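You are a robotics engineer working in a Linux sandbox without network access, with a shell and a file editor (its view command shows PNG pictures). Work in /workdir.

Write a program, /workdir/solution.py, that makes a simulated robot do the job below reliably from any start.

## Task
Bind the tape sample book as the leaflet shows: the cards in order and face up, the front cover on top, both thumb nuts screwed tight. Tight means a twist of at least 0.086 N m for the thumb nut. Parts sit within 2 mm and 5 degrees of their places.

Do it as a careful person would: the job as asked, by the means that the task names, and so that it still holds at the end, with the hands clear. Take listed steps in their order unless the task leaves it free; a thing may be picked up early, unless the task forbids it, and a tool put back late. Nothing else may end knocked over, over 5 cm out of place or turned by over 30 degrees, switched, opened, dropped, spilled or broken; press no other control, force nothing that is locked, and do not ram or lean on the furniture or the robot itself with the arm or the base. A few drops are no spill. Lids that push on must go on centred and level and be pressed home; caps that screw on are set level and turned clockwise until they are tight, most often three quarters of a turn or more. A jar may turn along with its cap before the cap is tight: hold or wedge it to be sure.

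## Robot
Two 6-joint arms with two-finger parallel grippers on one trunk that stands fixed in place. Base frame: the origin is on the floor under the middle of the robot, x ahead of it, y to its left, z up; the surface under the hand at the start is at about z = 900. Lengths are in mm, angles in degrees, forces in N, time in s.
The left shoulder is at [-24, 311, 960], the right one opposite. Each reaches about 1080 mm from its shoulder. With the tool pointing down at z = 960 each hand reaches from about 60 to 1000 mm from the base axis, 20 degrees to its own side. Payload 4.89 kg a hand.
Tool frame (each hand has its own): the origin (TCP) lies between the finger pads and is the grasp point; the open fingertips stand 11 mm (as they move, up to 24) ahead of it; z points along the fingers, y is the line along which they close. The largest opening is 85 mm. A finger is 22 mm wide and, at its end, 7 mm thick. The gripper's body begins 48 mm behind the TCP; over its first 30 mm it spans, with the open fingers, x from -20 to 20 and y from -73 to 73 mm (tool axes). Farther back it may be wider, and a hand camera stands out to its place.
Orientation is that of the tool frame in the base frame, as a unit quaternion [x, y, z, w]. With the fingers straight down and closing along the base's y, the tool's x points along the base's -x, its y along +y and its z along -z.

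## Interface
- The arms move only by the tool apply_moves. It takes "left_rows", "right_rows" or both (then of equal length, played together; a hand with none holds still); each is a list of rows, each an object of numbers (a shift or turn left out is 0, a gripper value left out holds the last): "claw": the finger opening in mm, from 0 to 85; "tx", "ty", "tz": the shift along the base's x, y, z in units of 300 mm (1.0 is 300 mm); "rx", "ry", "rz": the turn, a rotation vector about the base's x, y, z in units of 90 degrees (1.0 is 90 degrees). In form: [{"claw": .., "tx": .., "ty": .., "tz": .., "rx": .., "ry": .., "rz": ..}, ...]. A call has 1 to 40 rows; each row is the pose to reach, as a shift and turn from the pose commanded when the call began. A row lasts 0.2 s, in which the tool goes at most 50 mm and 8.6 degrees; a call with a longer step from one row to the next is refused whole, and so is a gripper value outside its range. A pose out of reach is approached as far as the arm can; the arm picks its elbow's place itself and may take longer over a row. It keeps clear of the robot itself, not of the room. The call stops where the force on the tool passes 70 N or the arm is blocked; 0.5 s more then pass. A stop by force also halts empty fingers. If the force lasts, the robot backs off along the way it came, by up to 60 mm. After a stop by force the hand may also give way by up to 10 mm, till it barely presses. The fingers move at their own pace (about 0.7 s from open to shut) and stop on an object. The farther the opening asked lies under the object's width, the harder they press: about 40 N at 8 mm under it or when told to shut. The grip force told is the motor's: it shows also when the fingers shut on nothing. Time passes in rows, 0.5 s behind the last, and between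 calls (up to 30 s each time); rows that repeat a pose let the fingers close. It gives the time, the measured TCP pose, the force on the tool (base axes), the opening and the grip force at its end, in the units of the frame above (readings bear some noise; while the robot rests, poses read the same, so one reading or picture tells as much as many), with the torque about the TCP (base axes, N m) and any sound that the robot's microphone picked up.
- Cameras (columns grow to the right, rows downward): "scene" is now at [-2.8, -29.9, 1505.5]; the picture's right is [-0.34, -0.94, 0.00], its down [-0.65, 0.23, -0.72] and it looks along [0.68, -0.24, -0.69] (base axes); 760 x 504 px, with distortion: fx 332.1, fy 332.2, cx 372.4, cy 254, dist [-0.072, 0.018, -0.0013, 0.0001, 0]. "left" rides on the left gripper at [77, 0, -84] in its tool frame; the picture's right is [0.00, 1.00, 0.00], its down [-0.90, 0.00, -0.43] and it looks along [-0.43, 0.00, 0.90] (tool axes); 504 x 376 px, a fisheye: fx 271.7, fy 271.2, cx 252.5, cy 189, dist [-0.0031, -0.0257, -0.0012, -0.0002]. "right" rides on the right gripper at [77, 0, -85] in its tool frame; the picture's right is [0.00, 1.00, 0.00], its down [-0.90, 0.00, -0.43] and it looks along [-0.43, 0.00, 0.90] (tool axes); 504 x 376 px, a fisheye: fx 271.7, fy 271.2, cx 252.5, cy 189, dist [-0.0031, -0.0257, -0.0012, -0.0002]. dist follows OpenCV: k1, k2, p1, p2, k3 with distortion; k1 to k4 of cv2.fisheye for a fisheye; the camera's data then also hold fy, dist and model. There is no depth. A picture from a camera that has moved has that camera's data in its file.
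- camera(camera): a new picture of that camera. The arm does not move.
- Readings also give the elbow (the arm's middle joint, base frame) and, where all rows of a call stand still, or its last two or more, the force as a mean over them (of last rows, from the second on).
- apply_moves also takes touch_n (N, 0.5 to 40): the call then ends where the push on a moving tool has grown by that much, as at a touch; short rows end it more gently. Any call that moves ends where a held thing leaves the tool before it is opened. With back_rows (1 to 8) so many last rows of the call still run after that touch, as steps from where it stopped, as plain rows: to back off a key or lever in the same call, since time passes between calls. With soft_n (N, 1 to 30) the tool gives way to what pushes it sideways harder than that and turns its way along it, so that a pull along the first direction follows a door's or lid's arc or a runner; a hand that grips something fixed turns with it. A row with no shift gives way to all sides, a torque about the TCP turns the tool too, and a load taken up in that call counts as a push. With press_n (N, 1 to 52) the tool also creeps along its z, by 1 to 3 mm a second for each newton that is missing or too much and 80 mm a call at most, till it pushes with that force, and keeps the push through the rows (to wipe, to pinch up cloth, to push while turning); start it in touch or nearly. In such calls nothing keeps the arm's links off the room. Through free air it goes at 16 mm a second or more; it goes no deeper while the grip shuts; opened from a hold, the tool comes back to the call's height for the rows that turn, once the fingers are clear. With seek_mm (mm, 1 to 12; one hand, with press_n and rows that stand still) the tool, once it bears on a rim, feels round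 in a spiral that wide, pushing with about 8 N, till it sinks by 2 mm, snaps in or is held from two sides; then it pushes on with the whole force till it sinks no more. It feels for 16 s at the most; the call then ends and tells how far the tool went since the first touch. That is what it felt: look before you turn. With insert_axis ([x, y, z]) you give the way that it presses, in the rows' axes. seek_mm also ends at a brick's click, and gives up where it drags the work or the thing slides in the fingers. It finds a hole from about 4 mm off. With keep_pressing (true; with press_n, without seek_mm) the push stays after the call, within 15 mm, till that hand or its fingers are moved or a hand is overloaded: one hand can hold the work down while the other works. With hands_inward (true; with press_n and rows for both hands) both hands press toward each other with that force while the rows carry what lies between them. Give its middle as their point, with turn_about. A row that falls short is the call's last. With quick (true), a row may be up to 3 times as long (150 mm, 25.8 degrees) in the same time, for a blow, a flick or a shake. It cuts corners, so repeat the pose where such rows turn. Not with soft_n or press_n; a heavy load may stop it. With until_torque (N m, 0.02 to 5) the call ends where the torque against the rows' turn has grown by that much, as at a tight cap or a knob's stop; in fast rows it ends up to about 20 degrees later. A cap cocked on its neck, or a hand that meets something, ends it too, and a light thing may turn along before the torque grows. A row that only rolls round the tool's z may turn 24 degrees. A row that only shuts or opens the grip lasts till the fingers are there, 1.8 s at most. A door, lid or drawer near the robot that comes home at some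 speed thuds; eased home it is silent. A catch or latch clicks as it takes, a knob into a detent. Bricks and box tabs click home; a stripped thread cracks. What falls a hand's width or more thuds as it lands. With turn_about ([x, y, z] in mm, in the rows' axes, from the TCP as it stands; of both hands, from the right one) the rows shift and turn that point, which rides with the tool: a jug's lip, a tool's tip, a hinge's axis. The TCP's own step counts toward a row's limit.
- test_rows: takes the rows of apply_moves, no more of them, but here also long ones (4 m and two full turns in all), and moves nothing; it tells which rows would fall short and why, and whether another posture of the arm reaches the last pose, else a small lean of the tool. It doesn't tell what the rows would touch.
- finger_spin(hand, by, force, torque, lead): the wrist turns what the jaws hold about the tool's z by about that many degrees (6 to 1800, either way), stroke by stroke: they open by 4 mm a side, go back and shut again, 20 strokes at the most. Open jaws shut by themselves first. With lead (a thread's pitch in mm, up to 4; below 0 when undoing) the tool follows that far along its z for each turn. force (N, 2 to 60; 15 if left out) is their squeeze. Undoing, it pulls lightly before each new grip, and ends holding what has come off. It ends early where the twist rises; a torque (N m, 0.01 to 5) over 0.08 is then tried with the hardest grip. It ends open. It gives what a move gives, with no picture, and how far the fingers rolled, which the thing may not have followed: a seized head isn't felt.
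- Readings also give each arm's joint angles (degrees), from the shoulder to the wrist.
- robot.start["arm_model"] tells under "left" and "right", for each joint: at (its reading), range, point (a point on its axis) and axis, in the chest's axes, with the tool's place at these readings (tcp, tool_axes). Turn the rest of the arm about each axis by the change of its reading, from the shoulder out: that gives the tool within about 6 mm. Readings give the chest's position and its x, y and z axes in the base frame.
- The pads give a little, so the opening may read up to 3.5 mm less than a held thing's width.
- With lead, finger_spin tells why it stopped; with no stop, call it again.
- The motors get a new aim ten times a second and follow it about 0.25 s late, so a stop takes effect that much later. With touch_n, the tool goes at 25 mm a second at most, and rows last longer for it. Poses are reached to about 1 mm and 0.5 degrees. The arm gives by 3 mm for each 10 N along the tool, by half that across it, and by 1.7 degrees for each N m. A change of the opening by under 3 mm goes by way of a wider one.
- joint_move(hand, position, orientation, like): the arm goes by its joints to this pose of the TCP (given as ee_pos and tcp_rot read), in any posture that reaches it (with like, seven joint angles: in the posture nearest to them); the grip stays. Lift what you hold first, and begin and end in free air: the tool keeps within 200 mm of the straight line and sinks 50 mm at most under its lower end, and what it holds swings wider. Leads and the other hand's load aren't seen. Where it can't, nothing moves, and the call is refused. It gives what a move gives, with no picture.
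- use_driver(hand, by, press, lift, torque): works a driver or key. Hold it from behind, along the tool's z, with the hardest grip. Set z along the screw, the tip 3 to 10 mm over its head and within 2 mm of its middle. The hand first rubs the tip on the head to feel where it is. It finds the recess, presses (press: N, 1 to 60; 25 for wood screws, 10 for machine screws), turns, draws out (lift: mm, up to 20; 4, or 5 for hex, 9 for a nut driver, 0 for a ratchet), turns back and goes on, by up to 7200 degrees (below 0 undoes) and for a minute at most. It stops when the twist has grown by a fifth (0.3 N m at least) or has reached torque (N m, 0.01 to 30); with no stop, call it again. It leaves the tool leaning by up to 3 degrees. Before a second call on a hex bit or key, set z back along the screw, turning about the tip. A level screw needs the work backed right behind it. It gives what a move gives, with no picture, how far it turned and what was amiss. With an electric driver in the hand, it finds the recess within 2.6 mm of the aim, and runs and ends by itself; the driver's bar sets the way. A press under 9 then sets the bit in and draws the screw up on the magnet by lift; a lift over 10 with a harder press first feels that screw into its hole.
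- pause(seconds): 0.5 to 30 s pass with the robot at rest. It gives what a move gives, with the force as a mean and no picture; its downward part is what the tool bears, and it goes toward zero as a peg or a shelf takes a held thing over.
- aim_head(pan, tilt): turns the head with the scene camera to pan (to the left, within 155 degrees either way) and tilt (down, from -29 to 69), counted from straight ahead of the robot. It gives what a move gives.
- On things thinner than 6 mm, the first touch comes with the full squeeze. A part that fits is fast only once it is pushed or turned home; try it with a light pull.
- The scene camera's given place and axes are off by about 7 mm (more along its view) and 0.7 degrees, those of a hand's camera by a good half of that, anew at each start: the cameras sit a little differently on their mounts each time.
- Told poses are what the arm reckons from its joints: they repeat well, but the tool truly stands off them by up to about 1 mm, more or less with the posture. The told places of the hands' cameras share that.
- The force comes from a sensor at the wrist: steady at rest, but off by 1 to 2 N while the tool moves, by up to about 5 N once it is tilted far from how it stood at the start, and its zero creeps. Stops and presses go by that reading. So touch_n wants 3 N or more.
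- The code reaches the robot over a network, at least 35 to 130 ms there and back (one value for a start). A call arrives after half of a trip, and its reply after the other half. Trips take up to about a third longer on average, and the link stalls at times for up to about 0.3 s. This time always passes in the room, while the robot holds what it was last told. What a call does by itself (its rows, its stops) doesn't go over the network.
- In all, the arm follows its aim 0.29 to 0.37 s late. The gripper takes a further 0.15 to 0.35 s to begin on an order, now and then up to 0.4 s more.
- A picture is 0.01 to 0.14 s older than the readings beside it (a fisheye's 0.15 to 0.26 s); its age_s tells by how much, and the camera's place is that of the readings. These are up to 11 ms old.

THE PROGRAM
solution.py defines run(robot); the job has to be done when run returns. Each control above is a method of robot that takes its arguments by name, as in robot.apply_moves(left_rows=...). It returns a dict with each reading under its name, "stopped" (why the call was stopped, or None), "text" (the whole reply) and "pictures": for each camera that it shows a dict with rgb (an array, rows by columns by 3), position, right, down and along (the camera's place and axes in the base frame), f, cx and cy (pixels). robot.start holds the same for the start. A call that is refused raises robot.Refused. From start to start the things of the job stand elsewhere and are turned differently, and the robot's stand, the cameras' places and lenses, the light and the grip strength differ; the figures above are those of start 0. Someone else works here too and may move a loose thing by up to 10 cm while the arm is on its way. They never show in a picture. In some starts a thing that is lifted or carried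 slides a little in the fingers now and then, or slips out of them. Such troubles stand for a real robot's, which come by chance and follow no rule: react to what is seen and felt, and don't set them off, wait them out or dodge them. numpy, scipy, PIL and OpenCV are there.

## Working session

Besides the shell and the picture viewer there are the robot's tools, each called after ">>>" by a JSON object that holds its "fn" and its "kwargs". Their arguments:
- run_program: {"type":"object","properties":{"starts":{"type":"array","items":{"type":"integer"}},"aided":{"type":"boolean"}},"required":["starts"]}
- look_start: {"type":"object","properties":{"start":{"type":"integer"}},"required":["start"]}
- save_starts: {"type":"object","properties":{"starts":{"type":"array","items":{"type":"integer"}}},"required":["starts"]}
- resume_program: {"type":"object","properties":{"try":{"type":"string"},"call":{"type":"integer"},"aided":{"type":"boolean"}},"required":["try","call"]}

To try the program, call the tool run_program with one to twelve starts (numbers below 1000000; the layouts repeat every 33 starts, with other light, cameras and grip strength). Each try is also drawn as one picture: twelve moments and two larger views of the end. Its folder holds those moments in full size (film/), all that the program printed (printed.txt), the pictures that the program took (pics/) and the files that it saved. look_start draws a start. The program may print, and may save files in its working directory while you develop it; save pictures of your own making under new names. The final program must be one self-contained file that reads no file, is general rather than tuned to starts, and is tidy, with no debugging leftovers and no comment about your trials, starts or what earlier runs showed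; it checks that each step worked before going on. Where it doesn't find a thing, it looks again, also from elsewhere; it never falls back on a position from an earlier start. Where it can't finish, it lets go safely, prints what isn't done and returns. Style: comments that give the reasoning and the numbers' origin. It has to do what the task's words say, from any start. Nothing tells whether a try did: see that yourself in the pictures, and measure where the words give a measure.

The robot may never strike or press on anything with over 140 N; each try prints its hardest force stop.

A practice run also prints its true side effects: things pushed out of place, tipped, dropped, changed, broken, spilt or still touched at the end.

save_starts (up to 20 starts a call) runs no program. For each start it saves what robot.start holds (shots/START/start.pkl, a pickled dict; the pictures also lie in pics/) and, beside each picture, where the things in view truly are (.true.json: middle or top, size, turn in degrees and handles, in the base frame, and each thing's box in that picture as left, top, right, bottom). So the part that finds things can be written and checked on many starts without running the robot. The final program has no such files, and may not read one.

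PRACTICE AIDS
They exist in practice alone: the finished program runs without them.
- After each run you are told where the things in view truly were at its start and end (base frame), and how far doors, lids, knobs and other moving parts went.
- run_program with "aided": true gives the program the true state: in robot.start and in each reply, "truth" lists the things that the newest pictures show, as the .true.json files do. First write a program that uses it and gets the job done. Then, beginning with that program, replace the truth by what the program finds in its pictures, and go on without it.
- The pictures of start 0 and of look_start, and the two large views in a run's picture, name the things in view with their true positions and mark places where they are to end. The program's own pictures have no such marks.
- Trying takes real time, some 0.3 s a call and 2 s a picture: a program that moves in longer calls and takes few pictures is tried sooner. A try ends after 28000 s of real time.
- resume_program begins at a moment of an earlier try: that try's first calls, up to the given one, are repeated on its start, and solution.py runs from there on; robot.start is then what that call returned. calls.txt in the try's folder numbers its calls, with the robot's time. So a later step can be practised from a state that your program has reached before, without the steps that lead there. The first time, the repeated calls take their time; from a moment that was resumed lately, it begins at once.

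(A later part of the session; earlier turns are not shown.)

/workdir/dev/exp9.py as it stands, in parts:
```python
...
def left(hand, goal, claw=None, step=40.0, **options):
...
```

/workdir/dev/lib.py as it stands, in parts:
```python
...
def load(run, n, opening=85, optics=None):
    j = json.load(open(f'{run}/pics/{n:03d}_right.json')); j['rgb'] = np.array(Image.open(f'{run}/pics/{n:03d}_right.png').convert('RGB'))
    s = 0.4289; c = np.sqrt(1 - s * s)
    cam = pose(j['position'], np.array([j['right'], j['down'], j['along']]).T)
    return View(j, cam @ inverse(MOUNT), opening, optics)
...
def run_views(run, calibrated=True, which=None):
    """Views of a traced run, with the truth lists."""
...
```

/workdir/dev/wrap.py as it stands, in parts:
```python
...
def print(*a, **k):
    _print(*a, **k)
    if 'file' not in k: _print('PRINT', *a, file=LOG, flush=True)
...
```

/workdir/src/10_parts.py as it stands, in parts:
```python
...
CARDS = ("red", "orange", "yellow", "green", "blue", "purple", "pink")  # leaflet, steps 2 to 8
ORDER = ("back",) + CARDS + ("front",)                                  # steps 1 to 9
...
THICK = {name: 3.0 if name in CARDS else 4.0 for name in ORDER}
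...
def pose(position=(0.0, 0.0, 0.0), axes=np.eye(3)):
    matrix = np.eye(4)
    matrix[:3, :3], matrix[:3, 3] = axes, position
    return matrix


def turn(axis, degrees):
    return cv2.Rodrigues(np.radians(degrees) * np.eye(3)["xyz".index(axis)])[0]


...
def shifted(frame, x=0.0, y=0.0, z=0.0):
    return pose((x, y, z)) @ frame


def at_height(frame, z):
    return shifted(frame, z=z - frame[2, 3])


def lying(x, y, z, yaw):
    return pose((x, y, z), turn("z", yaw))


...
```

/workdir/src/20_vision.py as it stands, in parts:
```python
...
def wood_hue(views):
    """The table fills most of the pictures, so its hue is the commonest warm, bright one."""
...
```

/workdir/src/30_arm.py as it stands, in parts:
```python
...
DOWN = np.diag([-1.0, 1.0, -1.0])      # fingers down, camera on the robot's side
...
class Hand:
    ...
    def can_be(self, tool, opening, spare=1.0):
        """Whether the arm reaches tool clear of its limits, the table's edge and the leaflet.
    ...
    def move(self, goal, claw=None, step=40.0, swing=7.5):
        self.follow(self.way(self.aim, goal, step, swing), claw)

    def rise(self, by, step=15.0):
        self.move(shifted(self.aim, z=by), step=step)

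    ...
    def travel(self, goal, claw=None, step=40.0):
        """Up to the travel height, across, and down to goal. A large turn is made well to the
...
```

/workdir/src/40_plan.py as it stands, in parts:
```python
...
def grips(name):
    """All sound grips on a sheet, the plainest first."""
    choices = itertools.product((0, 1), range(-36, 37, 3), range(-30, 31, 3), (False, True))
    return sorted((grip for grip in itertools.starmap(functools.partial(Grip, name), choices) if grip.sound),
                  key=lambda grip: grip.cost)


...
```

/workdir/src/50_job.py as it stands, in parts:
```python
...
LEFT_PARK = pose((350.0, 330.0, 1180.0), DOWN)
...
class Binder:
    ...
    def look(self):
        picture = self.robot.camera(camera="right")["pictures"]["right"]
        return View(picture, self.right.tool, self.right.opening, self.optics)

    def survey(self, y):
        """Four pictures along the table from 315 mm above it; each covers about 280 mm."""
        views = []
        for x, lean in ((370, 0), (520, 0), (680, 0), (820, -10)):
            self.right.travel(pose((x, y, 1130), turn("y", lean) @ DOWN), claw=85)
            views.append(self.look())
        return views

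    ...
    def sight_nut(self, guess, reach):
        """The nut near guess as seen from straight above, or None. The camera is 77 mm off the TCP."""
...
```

```bash
cd /workdir && ls dev && cat dev/build.sh dev/wrap.py dev/lib.py dev/mkresume.sh && cat dev/plan.py && ls runs | tail -30
```

```text
base.py
build.sh
c1.py
c2.py
cam.py
col.py
col2.py
col3.py
exp1.py
exp2.py
exp3.py
exp4.py
exp5.py
exp6.py
exp7.py
exp8.py
exp9.py
head.py
l1.py
lib.py
mkresume.sh
n1.py
n2.py
n3.py
n4.py
plan.py
st.py
st2.py
st3.py
t1.py
t2.py
wrap.py
#!/bin/bash
# build.sh        -> final program;  build.sh dev [extra files] -> with tracing
cd /workdir
if [ "$1" = dev ]; then shift; cat src/*.py dev/wrap.py "$@" > solution.py; else cat src/*.py > solution.py; fi
python3 -c "import ast;ast.parse(open('solution.py').read())" && wc -l solution.py


# ======================= dev tracing (not part of the final program) =======================
import sys, pickle, time as _time
LOG = open('log.txt', 'w')
np.set_printoptions(precision=2, suppress=True, linewidth=200)
def log(*a): print(*a, file=LOG, flush=True)
def _who():
    f, names = sys._getframe(2), []
    while f:
        n = f.f_code.co_name
        if n not in ('play', 'follow', 'run', '_run', 'persist', '<lambda>', '__init__', 'call') and f.f_code.co_filename == _who.__code__.co_filename: names.append(n)
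        f = f.f_back
    return '<'.join(names[:4])
def _truth(r):
    T = r.get('truth')
    return (T['things'] if isinstance(T, dict) else T) or []
class Spy:
    def __init__(self, robot):
        self.r, self.start, self.Refused, self.n = robot, robot.start, robot.Refused, 0
        self.seen, self.views, self.last = {}, [], robot.start
    def __getattr__(self, name):
        fn = getattr(self.r, name)
        def call(**kw):
            self.n += 1
            try: r = fn(**kw)
            except self.Refused as e:
                log(self.n, name, _who(), 'REFUSED', e); raise
            side = 'left' if 'left_rows' in kw else 'right'
            if name == 'camera':
                p = r['pictures']['right']
                self.views.append(dict(n=self.n, p=self.last['right_ee_pos'], q=self.last['right_tcp_rot'], w=self.last['right_grip_width'], truth=_truth(r), pic={k: v for k, v in p.items() if k != 'rgb'}, who=_who()))
                pickle.dump(self.views, open('views.pkl', 'wb'))
                log(self.n, 'camera', _who(), len(self.views) - 1)
            else:
                self.last = r
                extra = [(k, r[k]) for k in r if 'sound' in k or 'heard' in k or k in ('fingers rolled', 'strokes')]
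                log(self.n, 't%.0f' % r['time_s'], side[0].upper(), name[:5], _who(), r[side + '_ee_pos'], 'F', r[side + '_ft_force'], 'Mz', r[side + '_moment'][2], 'w', r[side + '_grip_width'],
                    'j', r[side + '_joint angles'][0], r[side + '_joint angles'][-1], 'STOP ' + r['stopped'][:100] if r['stopped'] else '', extra or '')
            for t in (t for t in _truth(r) if 'yaw' in t and 'tilt' in t):
                key = t['name'] if t['name'] not in ('thumb nut', 'card rest') else (t['name'], tuple(np.round(np.array(t['centre']) / 4)))
                v = np.r_[t['centre'], t['yaw'] if t['name'] != 'thumb nut' else 0, t['tilt']]
                if name == 'camera' and (key not in self.seen or np.abs(wrap(v - self.seen[key])).max() > 2.5):
                    log('      TRUE', t['name'], t['centre'], t['yaw'], t['tilt']); self.seen[key] = v
            return r
        return call
def _trace(cls, text):
    init = cls.__init__
    def traced(self, *a, **k):
        init(self, *a, **k)
        who = sys._getframe(1).f_code.co_name
        if who not in ('find_sheet', 'calibrate', 'prepare'): log('     ', cls.__name__, who, text(self))
    cls.__init__ = traced
_trace(Fit, lambda f: '%s %s yaw %.2f tilt %.2f share %.2f %s' % (f.name, f.frame[:3, 3].round(2), yaw_of(f.frame), tilt_of(f.frame), f.share, f.sides))
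_trace(NutFit, lambda f: '%s share %.2f %s' % (f.frame[:3, 3].round(2), f.share, f.good))
_calibrate = calibrate
def calibrate(o, v, s):
    m = _calibrate(o, v, s); log('   CAL', m, o.error, {n: f[2, 3] for n, f in s.items()}); pickle.dump((o.error, o.wood), open('optics.pkl', 'wb')); return m
_persist = Binder.persist
def _p(self, step, *a):
    log('STEP', getattr(step, '__name__', ''), *a); r = _persist(self, step, *a)
    pickle.dump({k: v for k, v in self.__dict__.items() if k in ('top', 'book', 'loose', 'nuts', 'rails', 'homes')} | dict(leaflet=self.right.leaflet), open('state_%d.pkl' % self.robot.n, 'wb'))
    return r
Binder.persist = _p
_print = print
def print(*a, **k):
    _print(*a, **k)
    if 'file' not in k: _print('PRINT', *a, file=LOG, flush=True)
_run = run
def run(robot):
    try: _run(Spy(robot))
    except Exception:
        import traceback; t = traceback.format_exc(); log(t); _print('CRASH', t[-500:])
import glob, pickle, os
os.chdir('/workdir')
exec(''.join(open(f).read() for f in sorted(glob.glob('/workdir/src/*.py'))))
np.set_printoptions(precision=2, suppress=True, linewidth=200)
def tool_of(d): return d['tool'] if 'tool' in d else pose(d['p'], Rotation.from_quat(d['q']).as_matrix())
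def tpose(t, n): return lying(t['centre'][0], t['centre'][1], t['foot_top_z'][0] + THICK[n], t['yaw']) @ pose((0, 3.5 * (n in CARDS), 0))
def dataset(s):
    f = f'/tmp/ds{s}.pkl'
    D = pickle.load(open(f'runs/005_start{s}/D.pkl', 'rb')); T = {}; nuts = []
    for d in D:
        for t in d['truth']:
            T[t['name'].split()[0]] = t
            if t['name'] == 'thumb nut' and t['centre'] not in nuts: nuts.append(t['centre'])
    o = Optics(); V = [View(d['pic'], tool_of(d), d['w'], o) for d in D]
    o.wood = wood_hue(V[:4]); S = {n: tpose(T[n], n) for n in ORDER}
    if os.path.exists(f): o.error = pickle.load(open(f, 'rb'))
    else:
        calibrate(o, V[:7], S); pickle.dump(o.error, open(f, 'wb'))
    return D, V, S, np.array(nuts)
import json
from PIL import Image
def load(run, n, opening=85, optics=None):
    j = json.load(open(f'{run}/pics/{n:03d}_right.json')); j['rgb'] = np.array(Image.open(f'{run}/pics/{n:03d}_right.png').convert('RGB'))
    s = 0.4289; c = np.sqrt(1 - s * s)
    cam = pose(j['position'], np.array([j['right'], j['down'], j['along']]).T)
    return View(j, cam @ inverse(MOUNT), opening, optics)
def numbers(run): return sorted(int(os.path.basename(f)[:3]) for f in glob.glob(f'{run}/pics/*_right.png'))
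_d = pickle.load(open('shots/0/start.pkl', 'rb')); _p = _d['pictures']['right']
MOUNT = inverse(pose(_d['right_ee_pos'], Rotation.from_quat(_d['right_tcp_rot']).as_matrix())) @ pose(_p['position'], np.array([_p['right'], _p['down'], _p['along']]).T)
def things(s):
    T = []
    for c in ['scene', 'right', 'left']:
        for t in json.load(open(f'shots/{s % 33}/pics/000_{c}.true.json'))['things']:
            if not any(t['name'] == u['name'] and t['centre'] == u['centre'] for u in T): T.append(t)
    return T
def run_views(run, calibrated=True, which=None):
    """Views of a traced run, with the truth lists."""
    R = pickle.load(open(f'runs/{run}/views.pkl', 'rb')); o = Optics()
    e, o.wood = pickle.load(open(f'runs/{run}/optics.pkl', 'rb'))
    if calibrated: o.error = e
    files = sorted(glob.glob(f'runs/{run}/pics/*_right.png'))
    files = files[len(files) - len(R):]
    class L:
        def __len__(s): return len(R)
        def __getitem__(s, i):
            if isinstance(i, slice): return [s[k] for k in range(*i.indices(len(R)))]
            d = R[i]; p = dict(d['pic']); p['rgb'] = np.array(Image.open(files[i]).convert('RGB'))
            v = View(p, tool_of(d), d['w'], o); v.truth, v.who, v.rgb, v.file = d['truth'], d['who'], p['rgb'], files[i]
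            return v
    return L(), o
def state(run, k=0):
    return pickle.load(open(sorted(glob.glob(f'runs/{run}/state_*.pkl'), key=lambda f: int(f.split('_')[-1][:-4]))[k], 'rb'))
def job_from(run, k=0):
    S = state(run, k); s = int(run.split('start')[1])
    class Fake:
        class Refused(Exception): pass
        start = pickle.load(open(f'shots/{s % 33}/start.pkl', 'rb'))
    job = Binder(Fake()); job.right.leaflet = S.pop('leaflet'); job.__dict__.update(S)
    return job
#!/bin/bash
# mkresume.sh RUN STATE_CALL [extra]: build a solution.py that goes on from the saved state
cat > /tmp/resume.py <<X

def _prepare(self):
    S = pickle.load(open('/workdir/runs/$1/state_$2.pkl', 'rb'))
    self.right.leaflet = S.pop('leaflet'); self.__dict__.update(S)
    self.optics.error, self.optics.wood = pickle.load(open('/workdir/runs/$1/optics.pkl', 'rb'))
    pickle.dump((self.optics.error, self.optics.wood), open('optics.pkl', 'wb'))
    return True
Binder.prepare = _prepare
_bind = Binder.bind
Binder.bind = lambda self, name: name not in self.loose or _bind(self, name)
X
shift; shift
/workdir/dev/build.sh dev /tmp/resume.py "$@"
exec(open('/workdir/dev/lib.py').read())
import time
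def layout(s):
    T = things(s); g = lambda n: [t for t in T if t['name'].startswith(n)]
    S = {n: tpose(g(n)[0], n) for n in ORDER if g(n)}
    S['back'] = at_height(S['back'], 904)
    near = sorted(g('card rest'), key=lambda t: t['centre'][0])[0]
    far = lying(max(near['centre'][0] + 351, S['back'][0, 3] + 190), near['centre'][1], 0, 180)
    for rest, names in ((lying(*near['centre'][:2], 0, near['yaw']), ('blue', 'red', 'pink', 'yellow')), (far, ('green', 'front', 'orange', 'purple'))):
        known = [n for n in names if n in S]
        if rest is far and known: rest = S[known[0]] @ pose((0, 132 - 88 * names.index(known[0]), 0))
        for i, n in enumerate(names):
            if n not in S: S[n] = at_height(rest @ pose((0, -132 + 88 * i, 0)), RAIL_TOP + THICK[n])
    y = near['centre'][1] - 185 if not g('sample') else g('sample')[0]['centre'][1] + 104
    x = g('sample')[0]['centre'][0] if g('sample') else 600
    return S, [lying(*t['centre'][:2], 900, 0) for t in g('thumb')], (y, x - 216, x + 216)
class Fake:
    class Refused(Exception): pass
    def __init__(self, s):
        self.start = pickle.load(open(f'shots/{s}/start.pkl', 'rb'))
def make(s):
    job = Binder(Fake(s)); S, nuts, leaf = layout(s)
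    job.book = S.pop('back'); job.loose = S; job.nuts = nuts; job.right.leaflet = leaf
    job.rails = np.vstack([rail_points(f) for f in S.values()])
    return job
if __name__ == '__main__':
  for s in range(33):
    job = make(s); out = []; t0 = time.time()
    def slide(suits):
        plan = plan_slide(job.right, job.book, job.obstacles(without=job.top), suits)
        if plan is None: raise Trouble('no slide')
        out.append('SLIDE%s %.0f' % ((plan[2] - job.book)[:2, 3].round(), wrap(yaw_of(plan[2]) - yaw_of(job.book)))); job.book = plan[2]
    job.slide_book = slide
    job.right.travel = lambda *a, **k: out.append('RAKE'); job.right.lower = lambda *a, **k: 0; job.right.move = lambda *a, **k: None
    try:
        for n in ORDER[1:]:
            for i in range(3):
                g = job.choose_grip(n)
                if g: break
            out.append('%s:%.0f' % (n[0], g.cost)); job.loose.pop(n); job.top = n; job.book = at_height(job.book, LEVEL[n])
        job.nuts = []
        for post in (0, 1):
            p = plan_hold(job.right, job.left, job.book, post)
            if p is None:
                slide(lambda b: plan_hold(job.right, job.left, b, post, spare=2.5) is not None); p = plan_hold(job.right, job.left, job.book, post)
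            t = p[0]; c = place(inverse(job.book), place(t, (0, 0, 24)))
            out.append('H%s az%.0f l%.0f cam%.0f y%d' % (c[:2].round(), np.degrees(np.arctan2(-t[1, 2], -t[0, 2])), 180 - tilt_of(t), t[2, 0] * 10, p[1]))
    except Trouble as e: out.append('FAIL %s' % e)
    print(s, '%.0fs' % (time.time() - t0), *out)
005_start0
005_start24
005_start30
005_start7
006_start7
007_start7
008_start0
009_start0
010_start0
011_start0
012_start0
013_start0
014_start0
015_start0
016_start0
017_start0
018_start0
019_start0
020_start1
020_start2
020_start24
020_start25
020_start27
020_start29
020_start3
020_start30
020_start32
020_start5
020_start7
020_start8
```

View /workdir/start0/pics/000_scene.png

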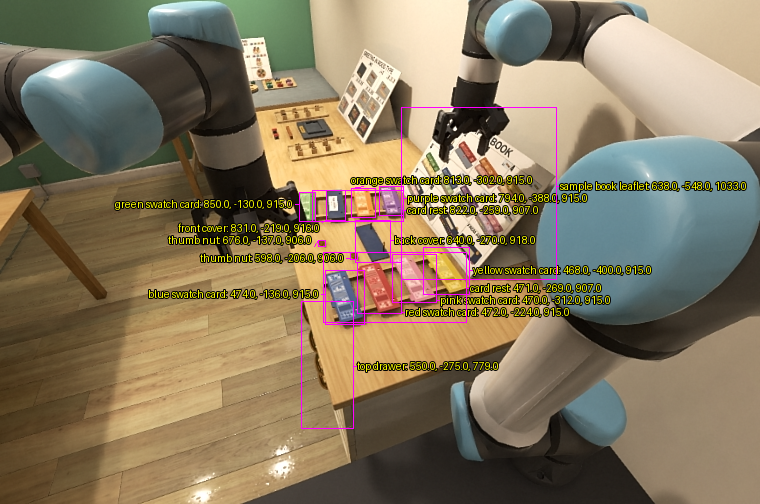

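```bash
cd /workdir && cat > /tmp/m.py <<'E'
exec(open('/workdir/dev/lib.py').read())
rows=[]
for s in (25,29,30,8):
    V,o=run_views(f'020_start{s}')
    rows.append(np.hstack([V[i].rgb for i in range(4)]))
Image.fromarray(np.vstack(rows)).save('/tmp/m.png')
E
python3 /tmp/m.py
```

```text
(no output)
```

View /tmp/m.png

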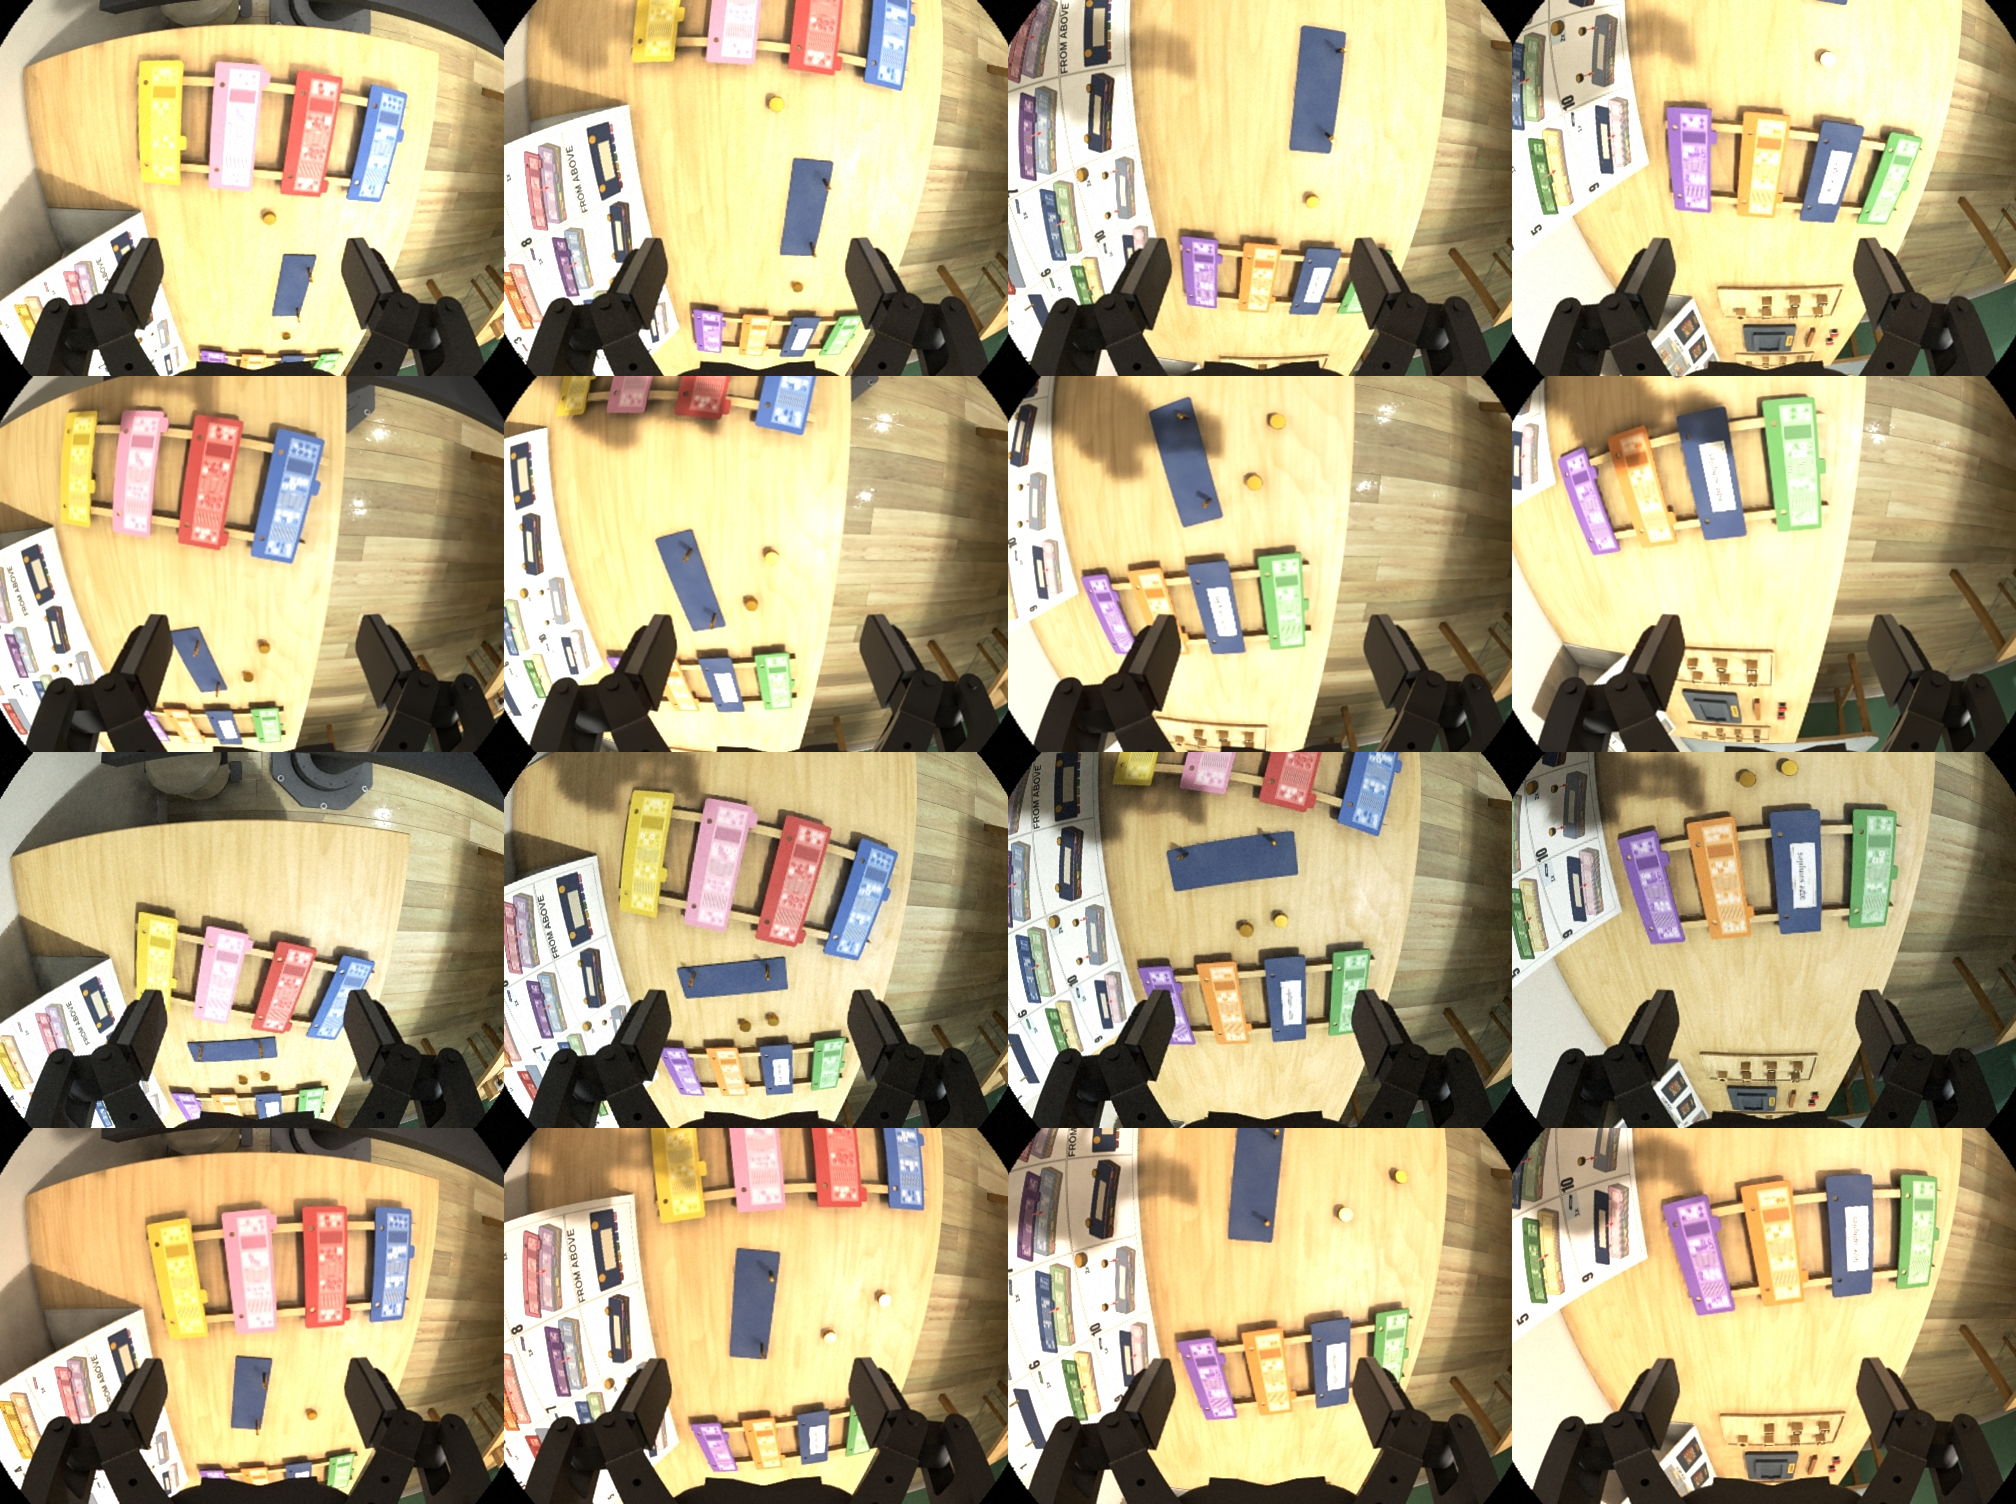

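>>> {"fn": "save_starts", "kwargs": {"starts": [1000,1001,1002,1003,1004,1005,1006,1007,1008,1009,1010,1011,1012,1013,1014,1015,1016,1017,1018,1019]}}

```text
shots/1000: start.pkl, pics/000_scene.true.json, pics/000_right.true.json, pics/000_left.true.json
shots/1001: start.pkl, pics/000_scene.true.json, pics/000_right.true.json, pics/000_left.true.json
shots/1002: start.pkl, pics/000_scene.true.json, pics/000_right.true.json, pics/000_left.true.json
shots/1003: start.pkl, pics/000_scene.true.json, pics/000_right.true.json, pics/000_left.true.json
shots/1004: start.pkl, pics/000_scene.true.json, pics/000_right.true.json, pics/000_left.true.json
shots/1005: start.pkl, pics/000_scene.true.json, pics/000_right.true.json, pics/000_left.true.json
shots/1006: start.pkl, pics/000_scene.true.json, pics/000_right.true.json, pics/000_left.true.json
shots/1007: start.pkl, pics/000_scene.true.json, pics/000_right.true.json, pics/000_left.true.json
shots/1008: start.pkl, pics/000_scene.true.json, pics/000_right.true.json, pics/000_left.true.json
shots/1009: start.pkl, pics/000_scene.true.json, pics/000_right.true.json, pics/000_left.true.json
shots/1010: start.pkl, pics/000_scene.true.json, pics/000_right.true.json, pics/000_left.true.json
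shots/1011: start.pkl, pics/000_scene.true.json, pics/000_right.true.json, pics/000_left.true.json
shots/1012: start.pkl, pics/000_scene.true.json, pics/000_right.true.json, pics/000_left.true.json
shots/1013: start.pkl, pics/000_scene.true.json, pics/000_right.true.json, pics/000_left.true.json
shots/1014: start.pkl, pics/000_scene.true.json, pics/000_right.true.json, pics/000_left.true.json
shots/1015: start.pkl, pics/000_scene.true.json, pics/000_right.true.json, pics/000_left.true.json
shots/1016: start.pkl, pics/000_scene.true.json, pics/000_right.true.json, pics/000_left.true.json
shots/1017: start.pkl, pics/000_scene.true.json, pics/000_right.true.json, pics/000_left.true.json
shots/1018: start.pkl, pics/000_scene.true.json, pics/000_right.true.json, pics/000_left.true.json
shots/1019: start.pkl, pics/000_scene.true.json, pics/000_right.true.json, pics/000_left.true.json
```

>>> {"fn": "save_starts", "kwargs": {"starts": [1020,1021,1022,1023,1024,1025,1026,1027,1028,1029,1030,1031,1032,1033,1034,1035,1036,1037,1038,1039]}}

```text
shots/1020: start.pkl, pics/000_scene.true.json, pics/000_right.true.json, pics/000_left.true.json
shots/1021: start.pkl, pics/000_scene.true.json, pics/000_right.true.json, pics/000_left.true.json
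shots/1022: start.pkl, pics/000_scene.true.json, pics/000_right.true.json, pics/000_left.true.json
shots/1023: start.pkl, pics/000_scene.true.json, pics/000_right.true.json, pics/000_left.true.json
shots/1024: start.pkl, pics/000_scene.true.json, pics/000_right.true.json, pics/000_left.true.json
shots/1025: start.pkl, pics/000_scene.true.json, pics/000_right.true.json, pics/000_left.true.json
shots/1026: start.pkl, pics/000_scene.true.json, pics/000_right.true.json, pics/000_left.true.json
shots/1027: start.pkl, pics/000_scene.true.json, pics/000_right.true.json, pics/000_left.true.json
shots/1028: start.pkl, pics/000_scene.true.json, pics/000_right.true.json, pics/000_left.true.json
shots/1029: start.pkl, pics/000_scene.true.json, pics/000_right.true.json, pics/000_left.true.json
shots/1030: start.pkl, pics/000_scene.true.json, pics/000_right.true.json, pics/000_left.true.json
shots/1031: start.pkl, pics/000_scene.true.json, pics/000_right.true.json, pics/000_left.true.json
shots/1032: start.pkl, pics/000_scene.true.json, pics/000_right.true.json, pics/000_left.true.json
shots/1033: start.pkl, pics/000_scene.true.json, pics/000_right.true.json, pics/000_left.true.json
shots/1034: start.pkl, pics/000_scene.true.json, pics/000_right.true.json, pics/000_left.true.json
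shots/1035: start.pkl, pics/000_scene.true.json, pics/000_right.true.json, pics/000_left.true.json
shots/1036: start.pkl, pics/000_scene.true.json, pics/000_right.true.json, pics/000_left.true.json
shots/1037: start.pkl, pics/000_scene.true.json, pics/000_right.true.json, pics/000_left.true.json
shots/1038: start.pkl, pics/000_scene.true.json, pics/000_right.true.json, pics/000_left.true.json
shots/1039: start.pkl, pics/000_scene.true.json, pics/000_right.true.json, pics/000_left.true.json
```

```bash
cd /workdir && cat > /tmp/m.py <<'E'
import numpy as np, cv2
from PIL import Image
S=list(range(1000,1040))
ims=[]
for s in S:
    im=np.array(Image.open(f'shots/{s}/pics/000_right.png').convert('RGB'))
    t=cv2.resize(im,(252,188),interpolation=cv2.INTER_AREA); cv2.putText(t,f'{s}/{s%33}',(90,180),0,0.5,(255,255,255),1); ims.append(t)
Image.fromarray(np.vstack([np.hstack(ims[i:i+8]) for i in range(0,40,8)])).save('/tmp/m.png')
E
python3 /tmp/m.py
```

```text
(no output)
```

View /tmp/m.png

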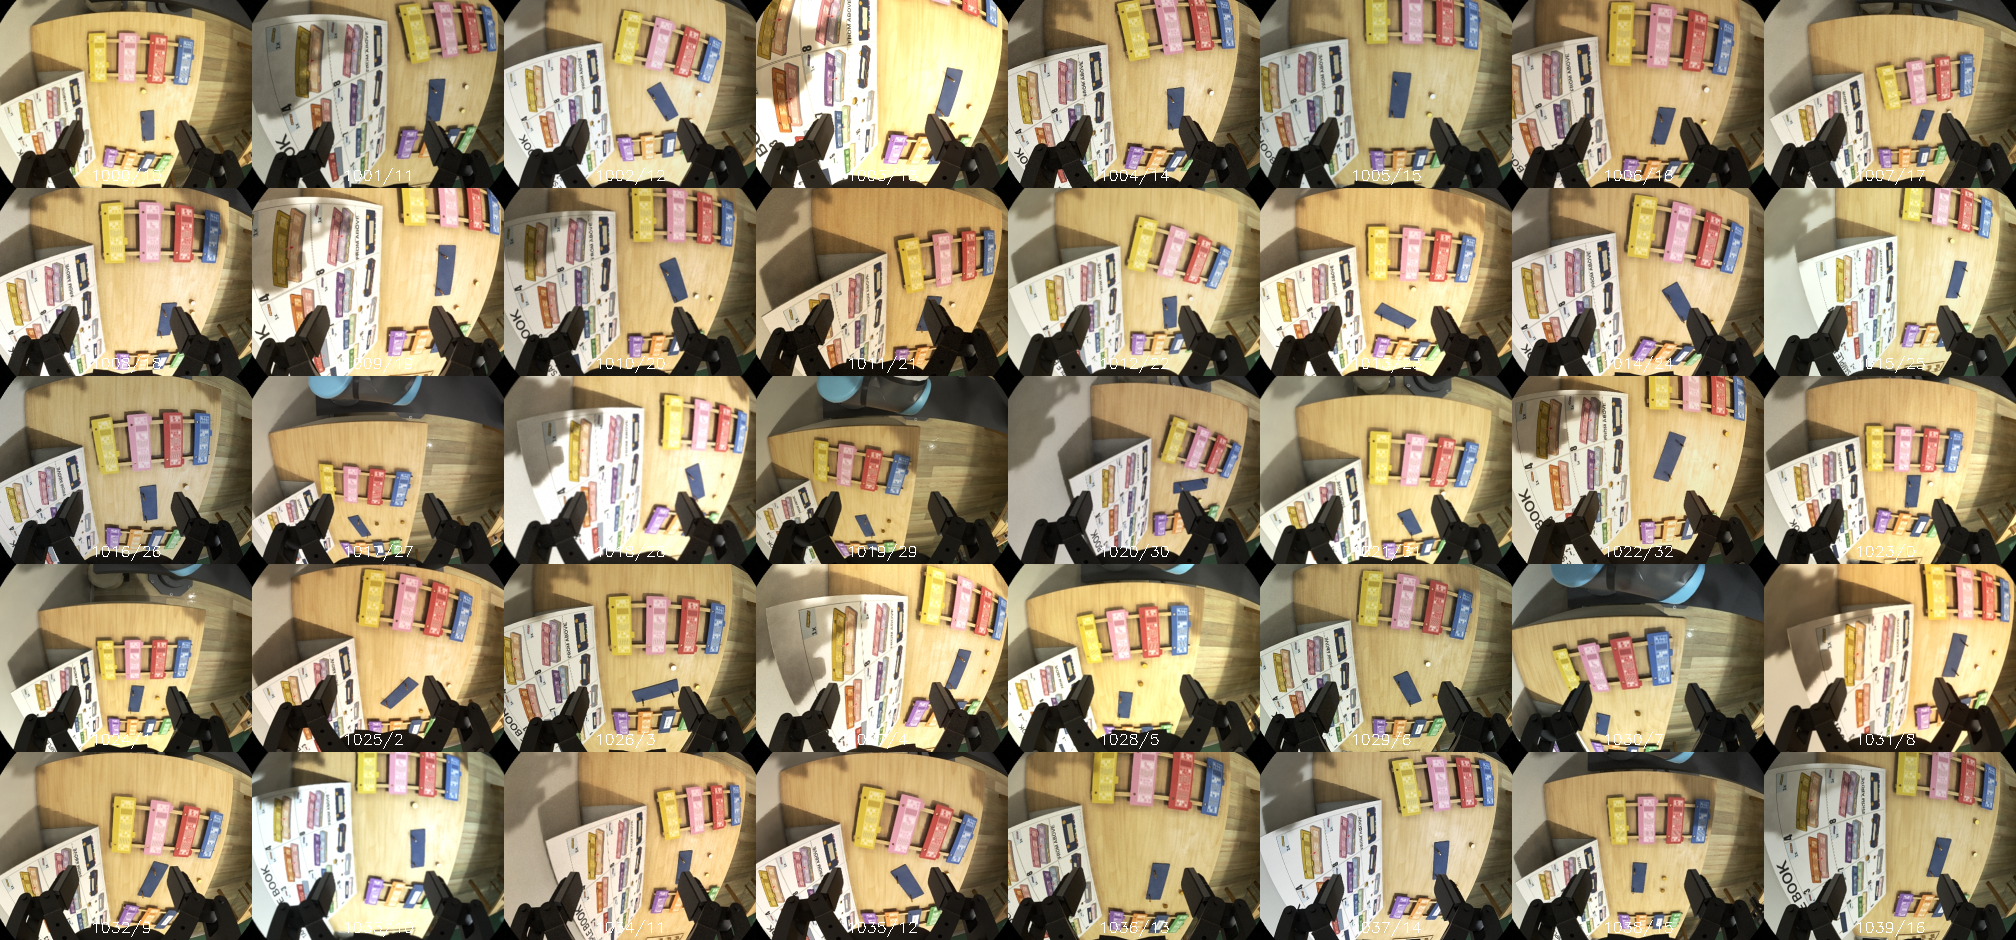

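```bash
cd /workdir && cat > /tmp/a.py <<'E'
exec(open('/workdir/dev/lib.py').read())
def th(s):
    T = []
    for c in ['scene', 'right', 'left']:
        for t in json.load(open(f'shots/{s}/pics/000_{c}.true.json'))['things']:
            if not any(t['name'] == u['name'] and t['centre'] == u['centre'] for u in T): T.append(t)
    return T
for s in range(1000,1040):
    out=[]
    for k in (s,s%33):
        T=th(k); g=lambda n:[t for t in T if t['name'].startswith(n)]
        b=g('back'); y=g('yellow'); l=g('sample'); gr=g('green')
        out.append('back %s %s yel %s green %s leaf %s %s'%(b[0]['centre'][:2] if b else None,b[0]['yaw'] if b else None,y[0]['centre'][:2] if y else None,gr[0]['centre'][:2] if gr else None,l[0]['centre'][:2] if l else None,l[0].get('yaw') if l else None))
    print(s,' | '.join(out))
E
python3 /tmp/a.py
```

```text
1000 back [643.0, -324.0] -173.0 yel [380.0, -488.0] green [888.0, -222.0] leaf [628.0, -643.0] 178.0 | back [643.0, -324.0] -173.0 yel [380.0, -488.0] green [888.0, -222.0] leaf [628.0, -643.0] 178.0
1001 back [689.0, -294.0] -175.0 yel [491.0, -374.0] green [874.0, -103.0] leaf [676.0, -542.0] -180.0 | back [689.0, -294.0] -175.0 yel [491.0, -374.0] green [874.0, -103.0] leaf [676.0, -542.0] -180.0
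1002 back [613.0, -363.0] -148.0 yel [403.0, -477.0] green [801.0, -227.0] leaf [627.0, -646.0] -179.0 | back [613.0, -363.0] -148.0 yel [403.0, -477.0] green [801.0, -227.0] leaf [627.0, -646.0] -179.0
1003 back [672.0, -247.0] 175.0 yel [353.0, -381.0] green [916.0, -128.0] leaf [640.0, -544.0] 180.0 | back [672.0, -247.0] 175.0 yel [353.0, -381.0] green [916.0, -128.0] leaf [640.0, -544.0] 180.0
1004 back [624.0, -401.0] -172.0 yel [394.0, -528.0] green [893.0, -268.0] leaf [640.0, -694.0] 180.0 | back [624.0, -401.0] -172.0 yel [394.0, -528.0] green [893.0, -268.0] leaf [640.0, -694.0] 180.0
1005 back [574.0, -358.0] 176.0 yel [345.0, -417.0] green [869.0, -162.0] leaf [614.0, -597.0] 179.0 | back [574.0, -358.0] 176.0 yel [345.0, -417.0] green [869.0, -162.0] leaf [614.0, -597.0] 179.0
1006 back [671.0, -320.0] 174.0 yel [398.0, -432.0] green [925.0, -164.0] leaf [610.0, -591.0] 179.0 | back [671.0, -320.0] 174.0 yel [398.0, -432.0] green [925.0, -164.0] leaf [610.0, -591.0] 179.0
1007 back [630.0, -298.0] 171.0 yel [468.0, -423.0] green [812.0, -179.0] leaf [629.0, -601.0] -179.0 | back [630.0, -298.0] 171.0 yel [468.0, -423.0] green [812.0, -179.0] leaf [629.0, -601.0] -179.0
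1008 back [609.0, -275.0] -178.0 yel [328.0, -439.0] green [864.0, -161.0] leaf [567.0, -593.0] 180.0 | back [609.0, -275.0] -178.0 yel [328.0, -439.0] green [864.0, -161.0] leaf [567.0, -593.0] 180.0
1009 back [599.0, -316.0] -175.0 yel [409.0, -420.0] green [877.0, -168.0] leaf [648.0, -593.0] 178.0 | back [599.0, -316.0] -175.0 yel [409.0, -420.0] green [877.0, -168.0] leaf [648.0, -593.0] 178.0
1010 back [613.0, -316.0] -154.0 yel [417.0, -420.0] green [908.0, -163.0] leaf [624.0, -589.0] -180.0 | back [613.0, -316.0] -154.0 yel [417.0, -420.0] green [908.0, -163.0] leaf [624.0, -589.0] -180.0
1011 back [686.0, -304.0] 174.0 yel [512.0, -379.0] green [923.0, -110.0] leaf [690.0, -544.0] 180.0 | back [686.0, -304.0] 174.0 yel [512.0, -379.0] green [923.0, -110.0] leaf [690.0, -544.0] 180.0
1012 back [721.0, -319.0] -170.0 yel [476.0, -427.0] green [897.0, -166.0] leaf [689.0, -588.0] 180.0 | back [721.0, -319.0] -170.0 yel [476.0, -427.0] green [897.0, -166.0] leaf [689.0, -588.0] 180.0
1013 back [657.0, -332.0] -123.0 yel [433.0, -385.0] green [884.0, -128.0] leaf [622.0, -549.0] 180.0 | back [657.0, -332.0] -123.0 yel [433.0, -385.0] green [884.0, -128.0] leaf [622.0, -549.0] 180.0
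1014 back [661.0, -369.0] -146.0 yel [440.0, -486.0] green [967.0, -225.0] leaf [665.0, -646.0] -179.0 | back [661.0, -369.0] -146.0 yel [440.0, -486.0] green [967.0, -225.0] leaf [665.0, -646.0] -179.0
1015 back [627.0, -233.0] -4.0 yel [353.0, -404.0] green [923.0, -125.0] leaf [687.0, -549.0] -180.0 | back [627.0, -233.0] -4.0 yel [353.0, -404.0] green [923.0, -125.0] leaf [687.0, -549.0] -180.0
1016 back [684.0, -305.0] -171.0 yel [487.0, -432.0] green [889.0, -169.0] leaf [697.0, -596.0] 180.0 | back [684.0, -305.0] -171.0 yel [487.0, -432.0] green [889.0, -169.0] leaf [697.0, -596.0] 180.0
1017 back [641.0, -393.0] 20.0 yel [398.0, -489.0] green [806.0, -213.0] leaf None None | back [641.0, -393.0] 20.0 yel [398.0, -489.0] green [806.0, -213.0] leaf [611.0, -650.0] 179.0
1018 back [671.0, -258.0] -154.0 yel [473.0, -371.0] green [897.0, -126.0] leaf [649.0, -548.0] -180.0 | back [671.0, -258.0] -154.0 yel [473.0, -371.0] green [897.0, -126.0] leaf [649.0, -548.0] -180.0
1019 back [621.0, -394.0] 14.0 yel [303.0, -525.0] green [804.0, -272.0] leaf None None | back [621.0, -394.0] 14.0 yel [303.0, -525.0] green [804.0, -272.0] leaf [590.0, -694.0] 180.0
1020 back [647.0, -336.0] 97.0 yel [473.0, -430.0] green [831.0, -174.0] leaf [679.0, -599.0] -179.0 | back [647.0, -336.0] 97.0 yel [473.0, -430.0] green [831.0, -174.0] leaf [679.0, -599.0] -179.0
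1021 back [720.0, -293.0] -154.0 yel [459.0, -397.0] green [894.0, -104.0] leaf [668.0, -548.0] 180.0 | back [720.0, -293.0] -154.0 yel [459.0, -397.0] green [894.0, -104.0] leaf [668.0, -549.0] 180.0
1022 back [559.0, -380.0] -16.0 yel [346.0, -415.0] green [862.0, -164.0] leaf [590.0, -594.0] 180.0 | back [559.0, -380.0] -16.0 yel [346.0, -415.0] green [862.0, -164.0] leaf [590.0, -594.0] 180.0
1023 back [640.0, -270.0] 180.0 yel [468.0, -400.0] green [850.0, -130.0] leaf [638.0, -548.0] -180.0 | back [640.0, -270.0] 180.0 yel [468.0, -400.0] green [850.0, -130.0] leaf [638.0, -548.0] -180.0
1024 back [669.0, -387.0] 175.0 yel [482.0, -489.0] green [866.0, -218.0] leaf [650.0, -641.0] 179.0 | back [669.0, -387.0] 175.0 yel [482.0, -489.0] green [866.0, -218.0] leaf [650.0, -641.0] 179.0
1025 back [649.0, -310.0] 143.0 yel [335.0, -398.0] green [858.0, -126.0] leaf [656.0, -542.0] -179.0 | back [649.0, -310.0] 143.0 yel [335.0, -398.0] green [858.0, -126.0] leaf [656.0, -542.0] -179.0
1026 back [682.0, -274.0] -71.0 yel [474.0, -379.0] green [836.0, -123.0] leaf [629.0, -548.0] 180.0 | back [682.0, -274.0] -71.0 yel [474.0, -379.0] green [836.0, -123.0] leaf [629.0, -548.0] 180.0
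1027 back [645.0, -362.0] 173.0 yel [422.0, -481.0] green [868.0, -221.0] leaf [640.0, -644.0] 180.0 | back [645.0, -362.0] 173.0 yel [422.0, -481.0] green [868.0, -221.0] leaf [640.0, -644.0] 180.0
1028 back [629.0, -400.0] 173.0 yel [352.0, -488.0] green [824.0, -209.0] leaf [585.0, -640.0] 180.0 | back [629.0, -400.0] 173.0 yel [352.0, -488.0] green [824.0, -209.0] leaf None None
1029 back [673.0, -270.0] -153.0 yel [372.0, -386.0] green [908.0, -113.0] leaf [640.0, -544.0] 180.0 | back [673.0, -270.0] -153.0 yel [372.0, -386.0] green [908.0, -113.0] leaf [640.0, -544.0] 180.0
1030 back [594.0, -460.0] 166.0 yel [340.0, -520.0] green [818.0, -252.0] leaf None None | back [594.0, -460.0] 166.0 yel [340.0, -520.0] green [818.0, -252.0] leaf None None
1031 back [581.0, -307.0] -6.0 yel [392.0, -387.0] green [812.0, -112.0] leaf [640.0, -544.0] 180.0 | back [581.0, -307.0] -6.0 yel [392.0, -387.0] green [812.0, -112.0] leaf [640.0, -544.0] 180.0
1032 back [621.0, -297.0] 163.0 yel [431.0, -389.0] green [870.0, -118.0] leaf [645.0, -550.0] -179.0 | back [620.0, -298.0] 163.0 yel [431.0, -389.0] green [870.0, -119.0] leaf [645.0, -550.0] -179.0
1033 back [643.0, -324.0] -173.0 yel [380.0, -488.0] green [888.0, -222.0] leaf [628.0, -643.0] 178.0 | back [643.0, -324.0] -173.0 yel [380.0, -488.0] green [888.0, -222.0] leaf [628.0, -643.0] 178.0
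1034 back [689.0, -294.0] -175.0 yel [491.0, -374.0] green [874.0, -103.0] leaf [676.0, -542.0] -180.0 | back [689.0, -294.0] -175.0 yel [491.0, -374.0] green [874.0, -103.0] leaf [676.0, -542.0] -180.0
1035 back [613.0, -363.0] -148.0 yel [403.0, -477.0] green [801.0, -227.0] leaf [627.0, -646.0] -179.0 | back [613.0, -363.0] -148.0 yel [403.0, -477.0] green [801.0, -227.0] leaf [627.0, -646.0] -179.0
1036 back [672.0, -247.0] 175.0 yel [353.0, -381.0] green [916.0, -128.0] leaf [640.0, -544.0] 180.0 | back [672.0, -247.0] 175.0 yel [353.0, -381.0] green [916.0, -128.0] leaf [640.0, -544.0] 180.0
1037 back [624.0, -401.0] -172.0 yel [394.0, -528.0] green [893.0, -268.0] leaf [640.0, -694.0] 180.0 | back [624.0, -401.0] -172.0 yel [394.0, -528.0] green [893.0, -268.0] leaf [640.0, -694.0] 180.0
1038 back [574.0, -358.0] 176.0 yel [345.0, -417.0] green [869.0, -162.0] leaf None None | back [574.0, -358.0] 176.0 yel [345.0, -417.0] green [869.0, -162.0] leaf [614.0, -597.0] 179.0
1039 back [671.0, -320.0] 174.0 yel [398.0, -432.0] green [925.0, -164.0] leaf [610.0, -591.0] 179.0 | back [671.0, -320.0] 174.0 yel [398.0, -432.0] green [925.0, -164.0] leaf [610.0, -591.0] 179.0
```

```bash
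cd /workdir && cat > dev/looks.py <<'E'

def _tp(t, n): return lying(t['centre'][0], t['centre'][1], t['foot_top_z'][0] + THICK[n], t['yaw']) @ pose((0, 3.5 * (n in CARDS), 0))
def _run(robot):
    job = Binder(robot); self = job
    self.left.move(at_height(LEFT_PARK, self.left.aim[2, 3]), claw=0)
    self.right.move(at_height(self.right.aim, max(self.right.aim[2, 3], 1200.0)))
    self.right.move(pose((420, -300, 1200), DOWN))
    views = self.survey(-300.0)
    self.optics.wood = wood_hue(views)
    pickle.dump((self.optics.error, self.optics.wood), open('optics.pkl', 'wb'))
    T, nuts = {}, []
    for d in robot.views:
        for t in d['truth']:
            T[t['name'].split()[0]] = t
            if t['name'] == 'thumb nut' and t['centre'] not in nuts: nuts.append(t['centre'])
    l = T['sample']['centre']; self.right.leaflet = (l[1] + 104, l[0] - 216, l[0] + 216)
    S = {n: _tp(T[n], n) for n in ORDER}; S['back'] = at_height(S['back'], 904)
    for yaw in (0, -90, 90):
        self.right.travel(pose((*S["back"][:2, 3], 1020), turn("z", yaw) @ DOWN)); self.look()
    for n in ORDER:
        tool = next((t for t in (shifted(S[n] @ g.tool, z=35.0) for g in grips(n)) if self.right.can_be(t, 85.0)), None)
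        if tool is not None:
            self.right.travel(tool, claw=85); self.look()
    for c in nuts[:2]:
        self.sight_nut(lying(c[0], c[1], 900, 0), 5.0)
    self.right.rise(80)
E
dev/build.sh dev dev/looks.py
```

```text
1542 solution.py
```

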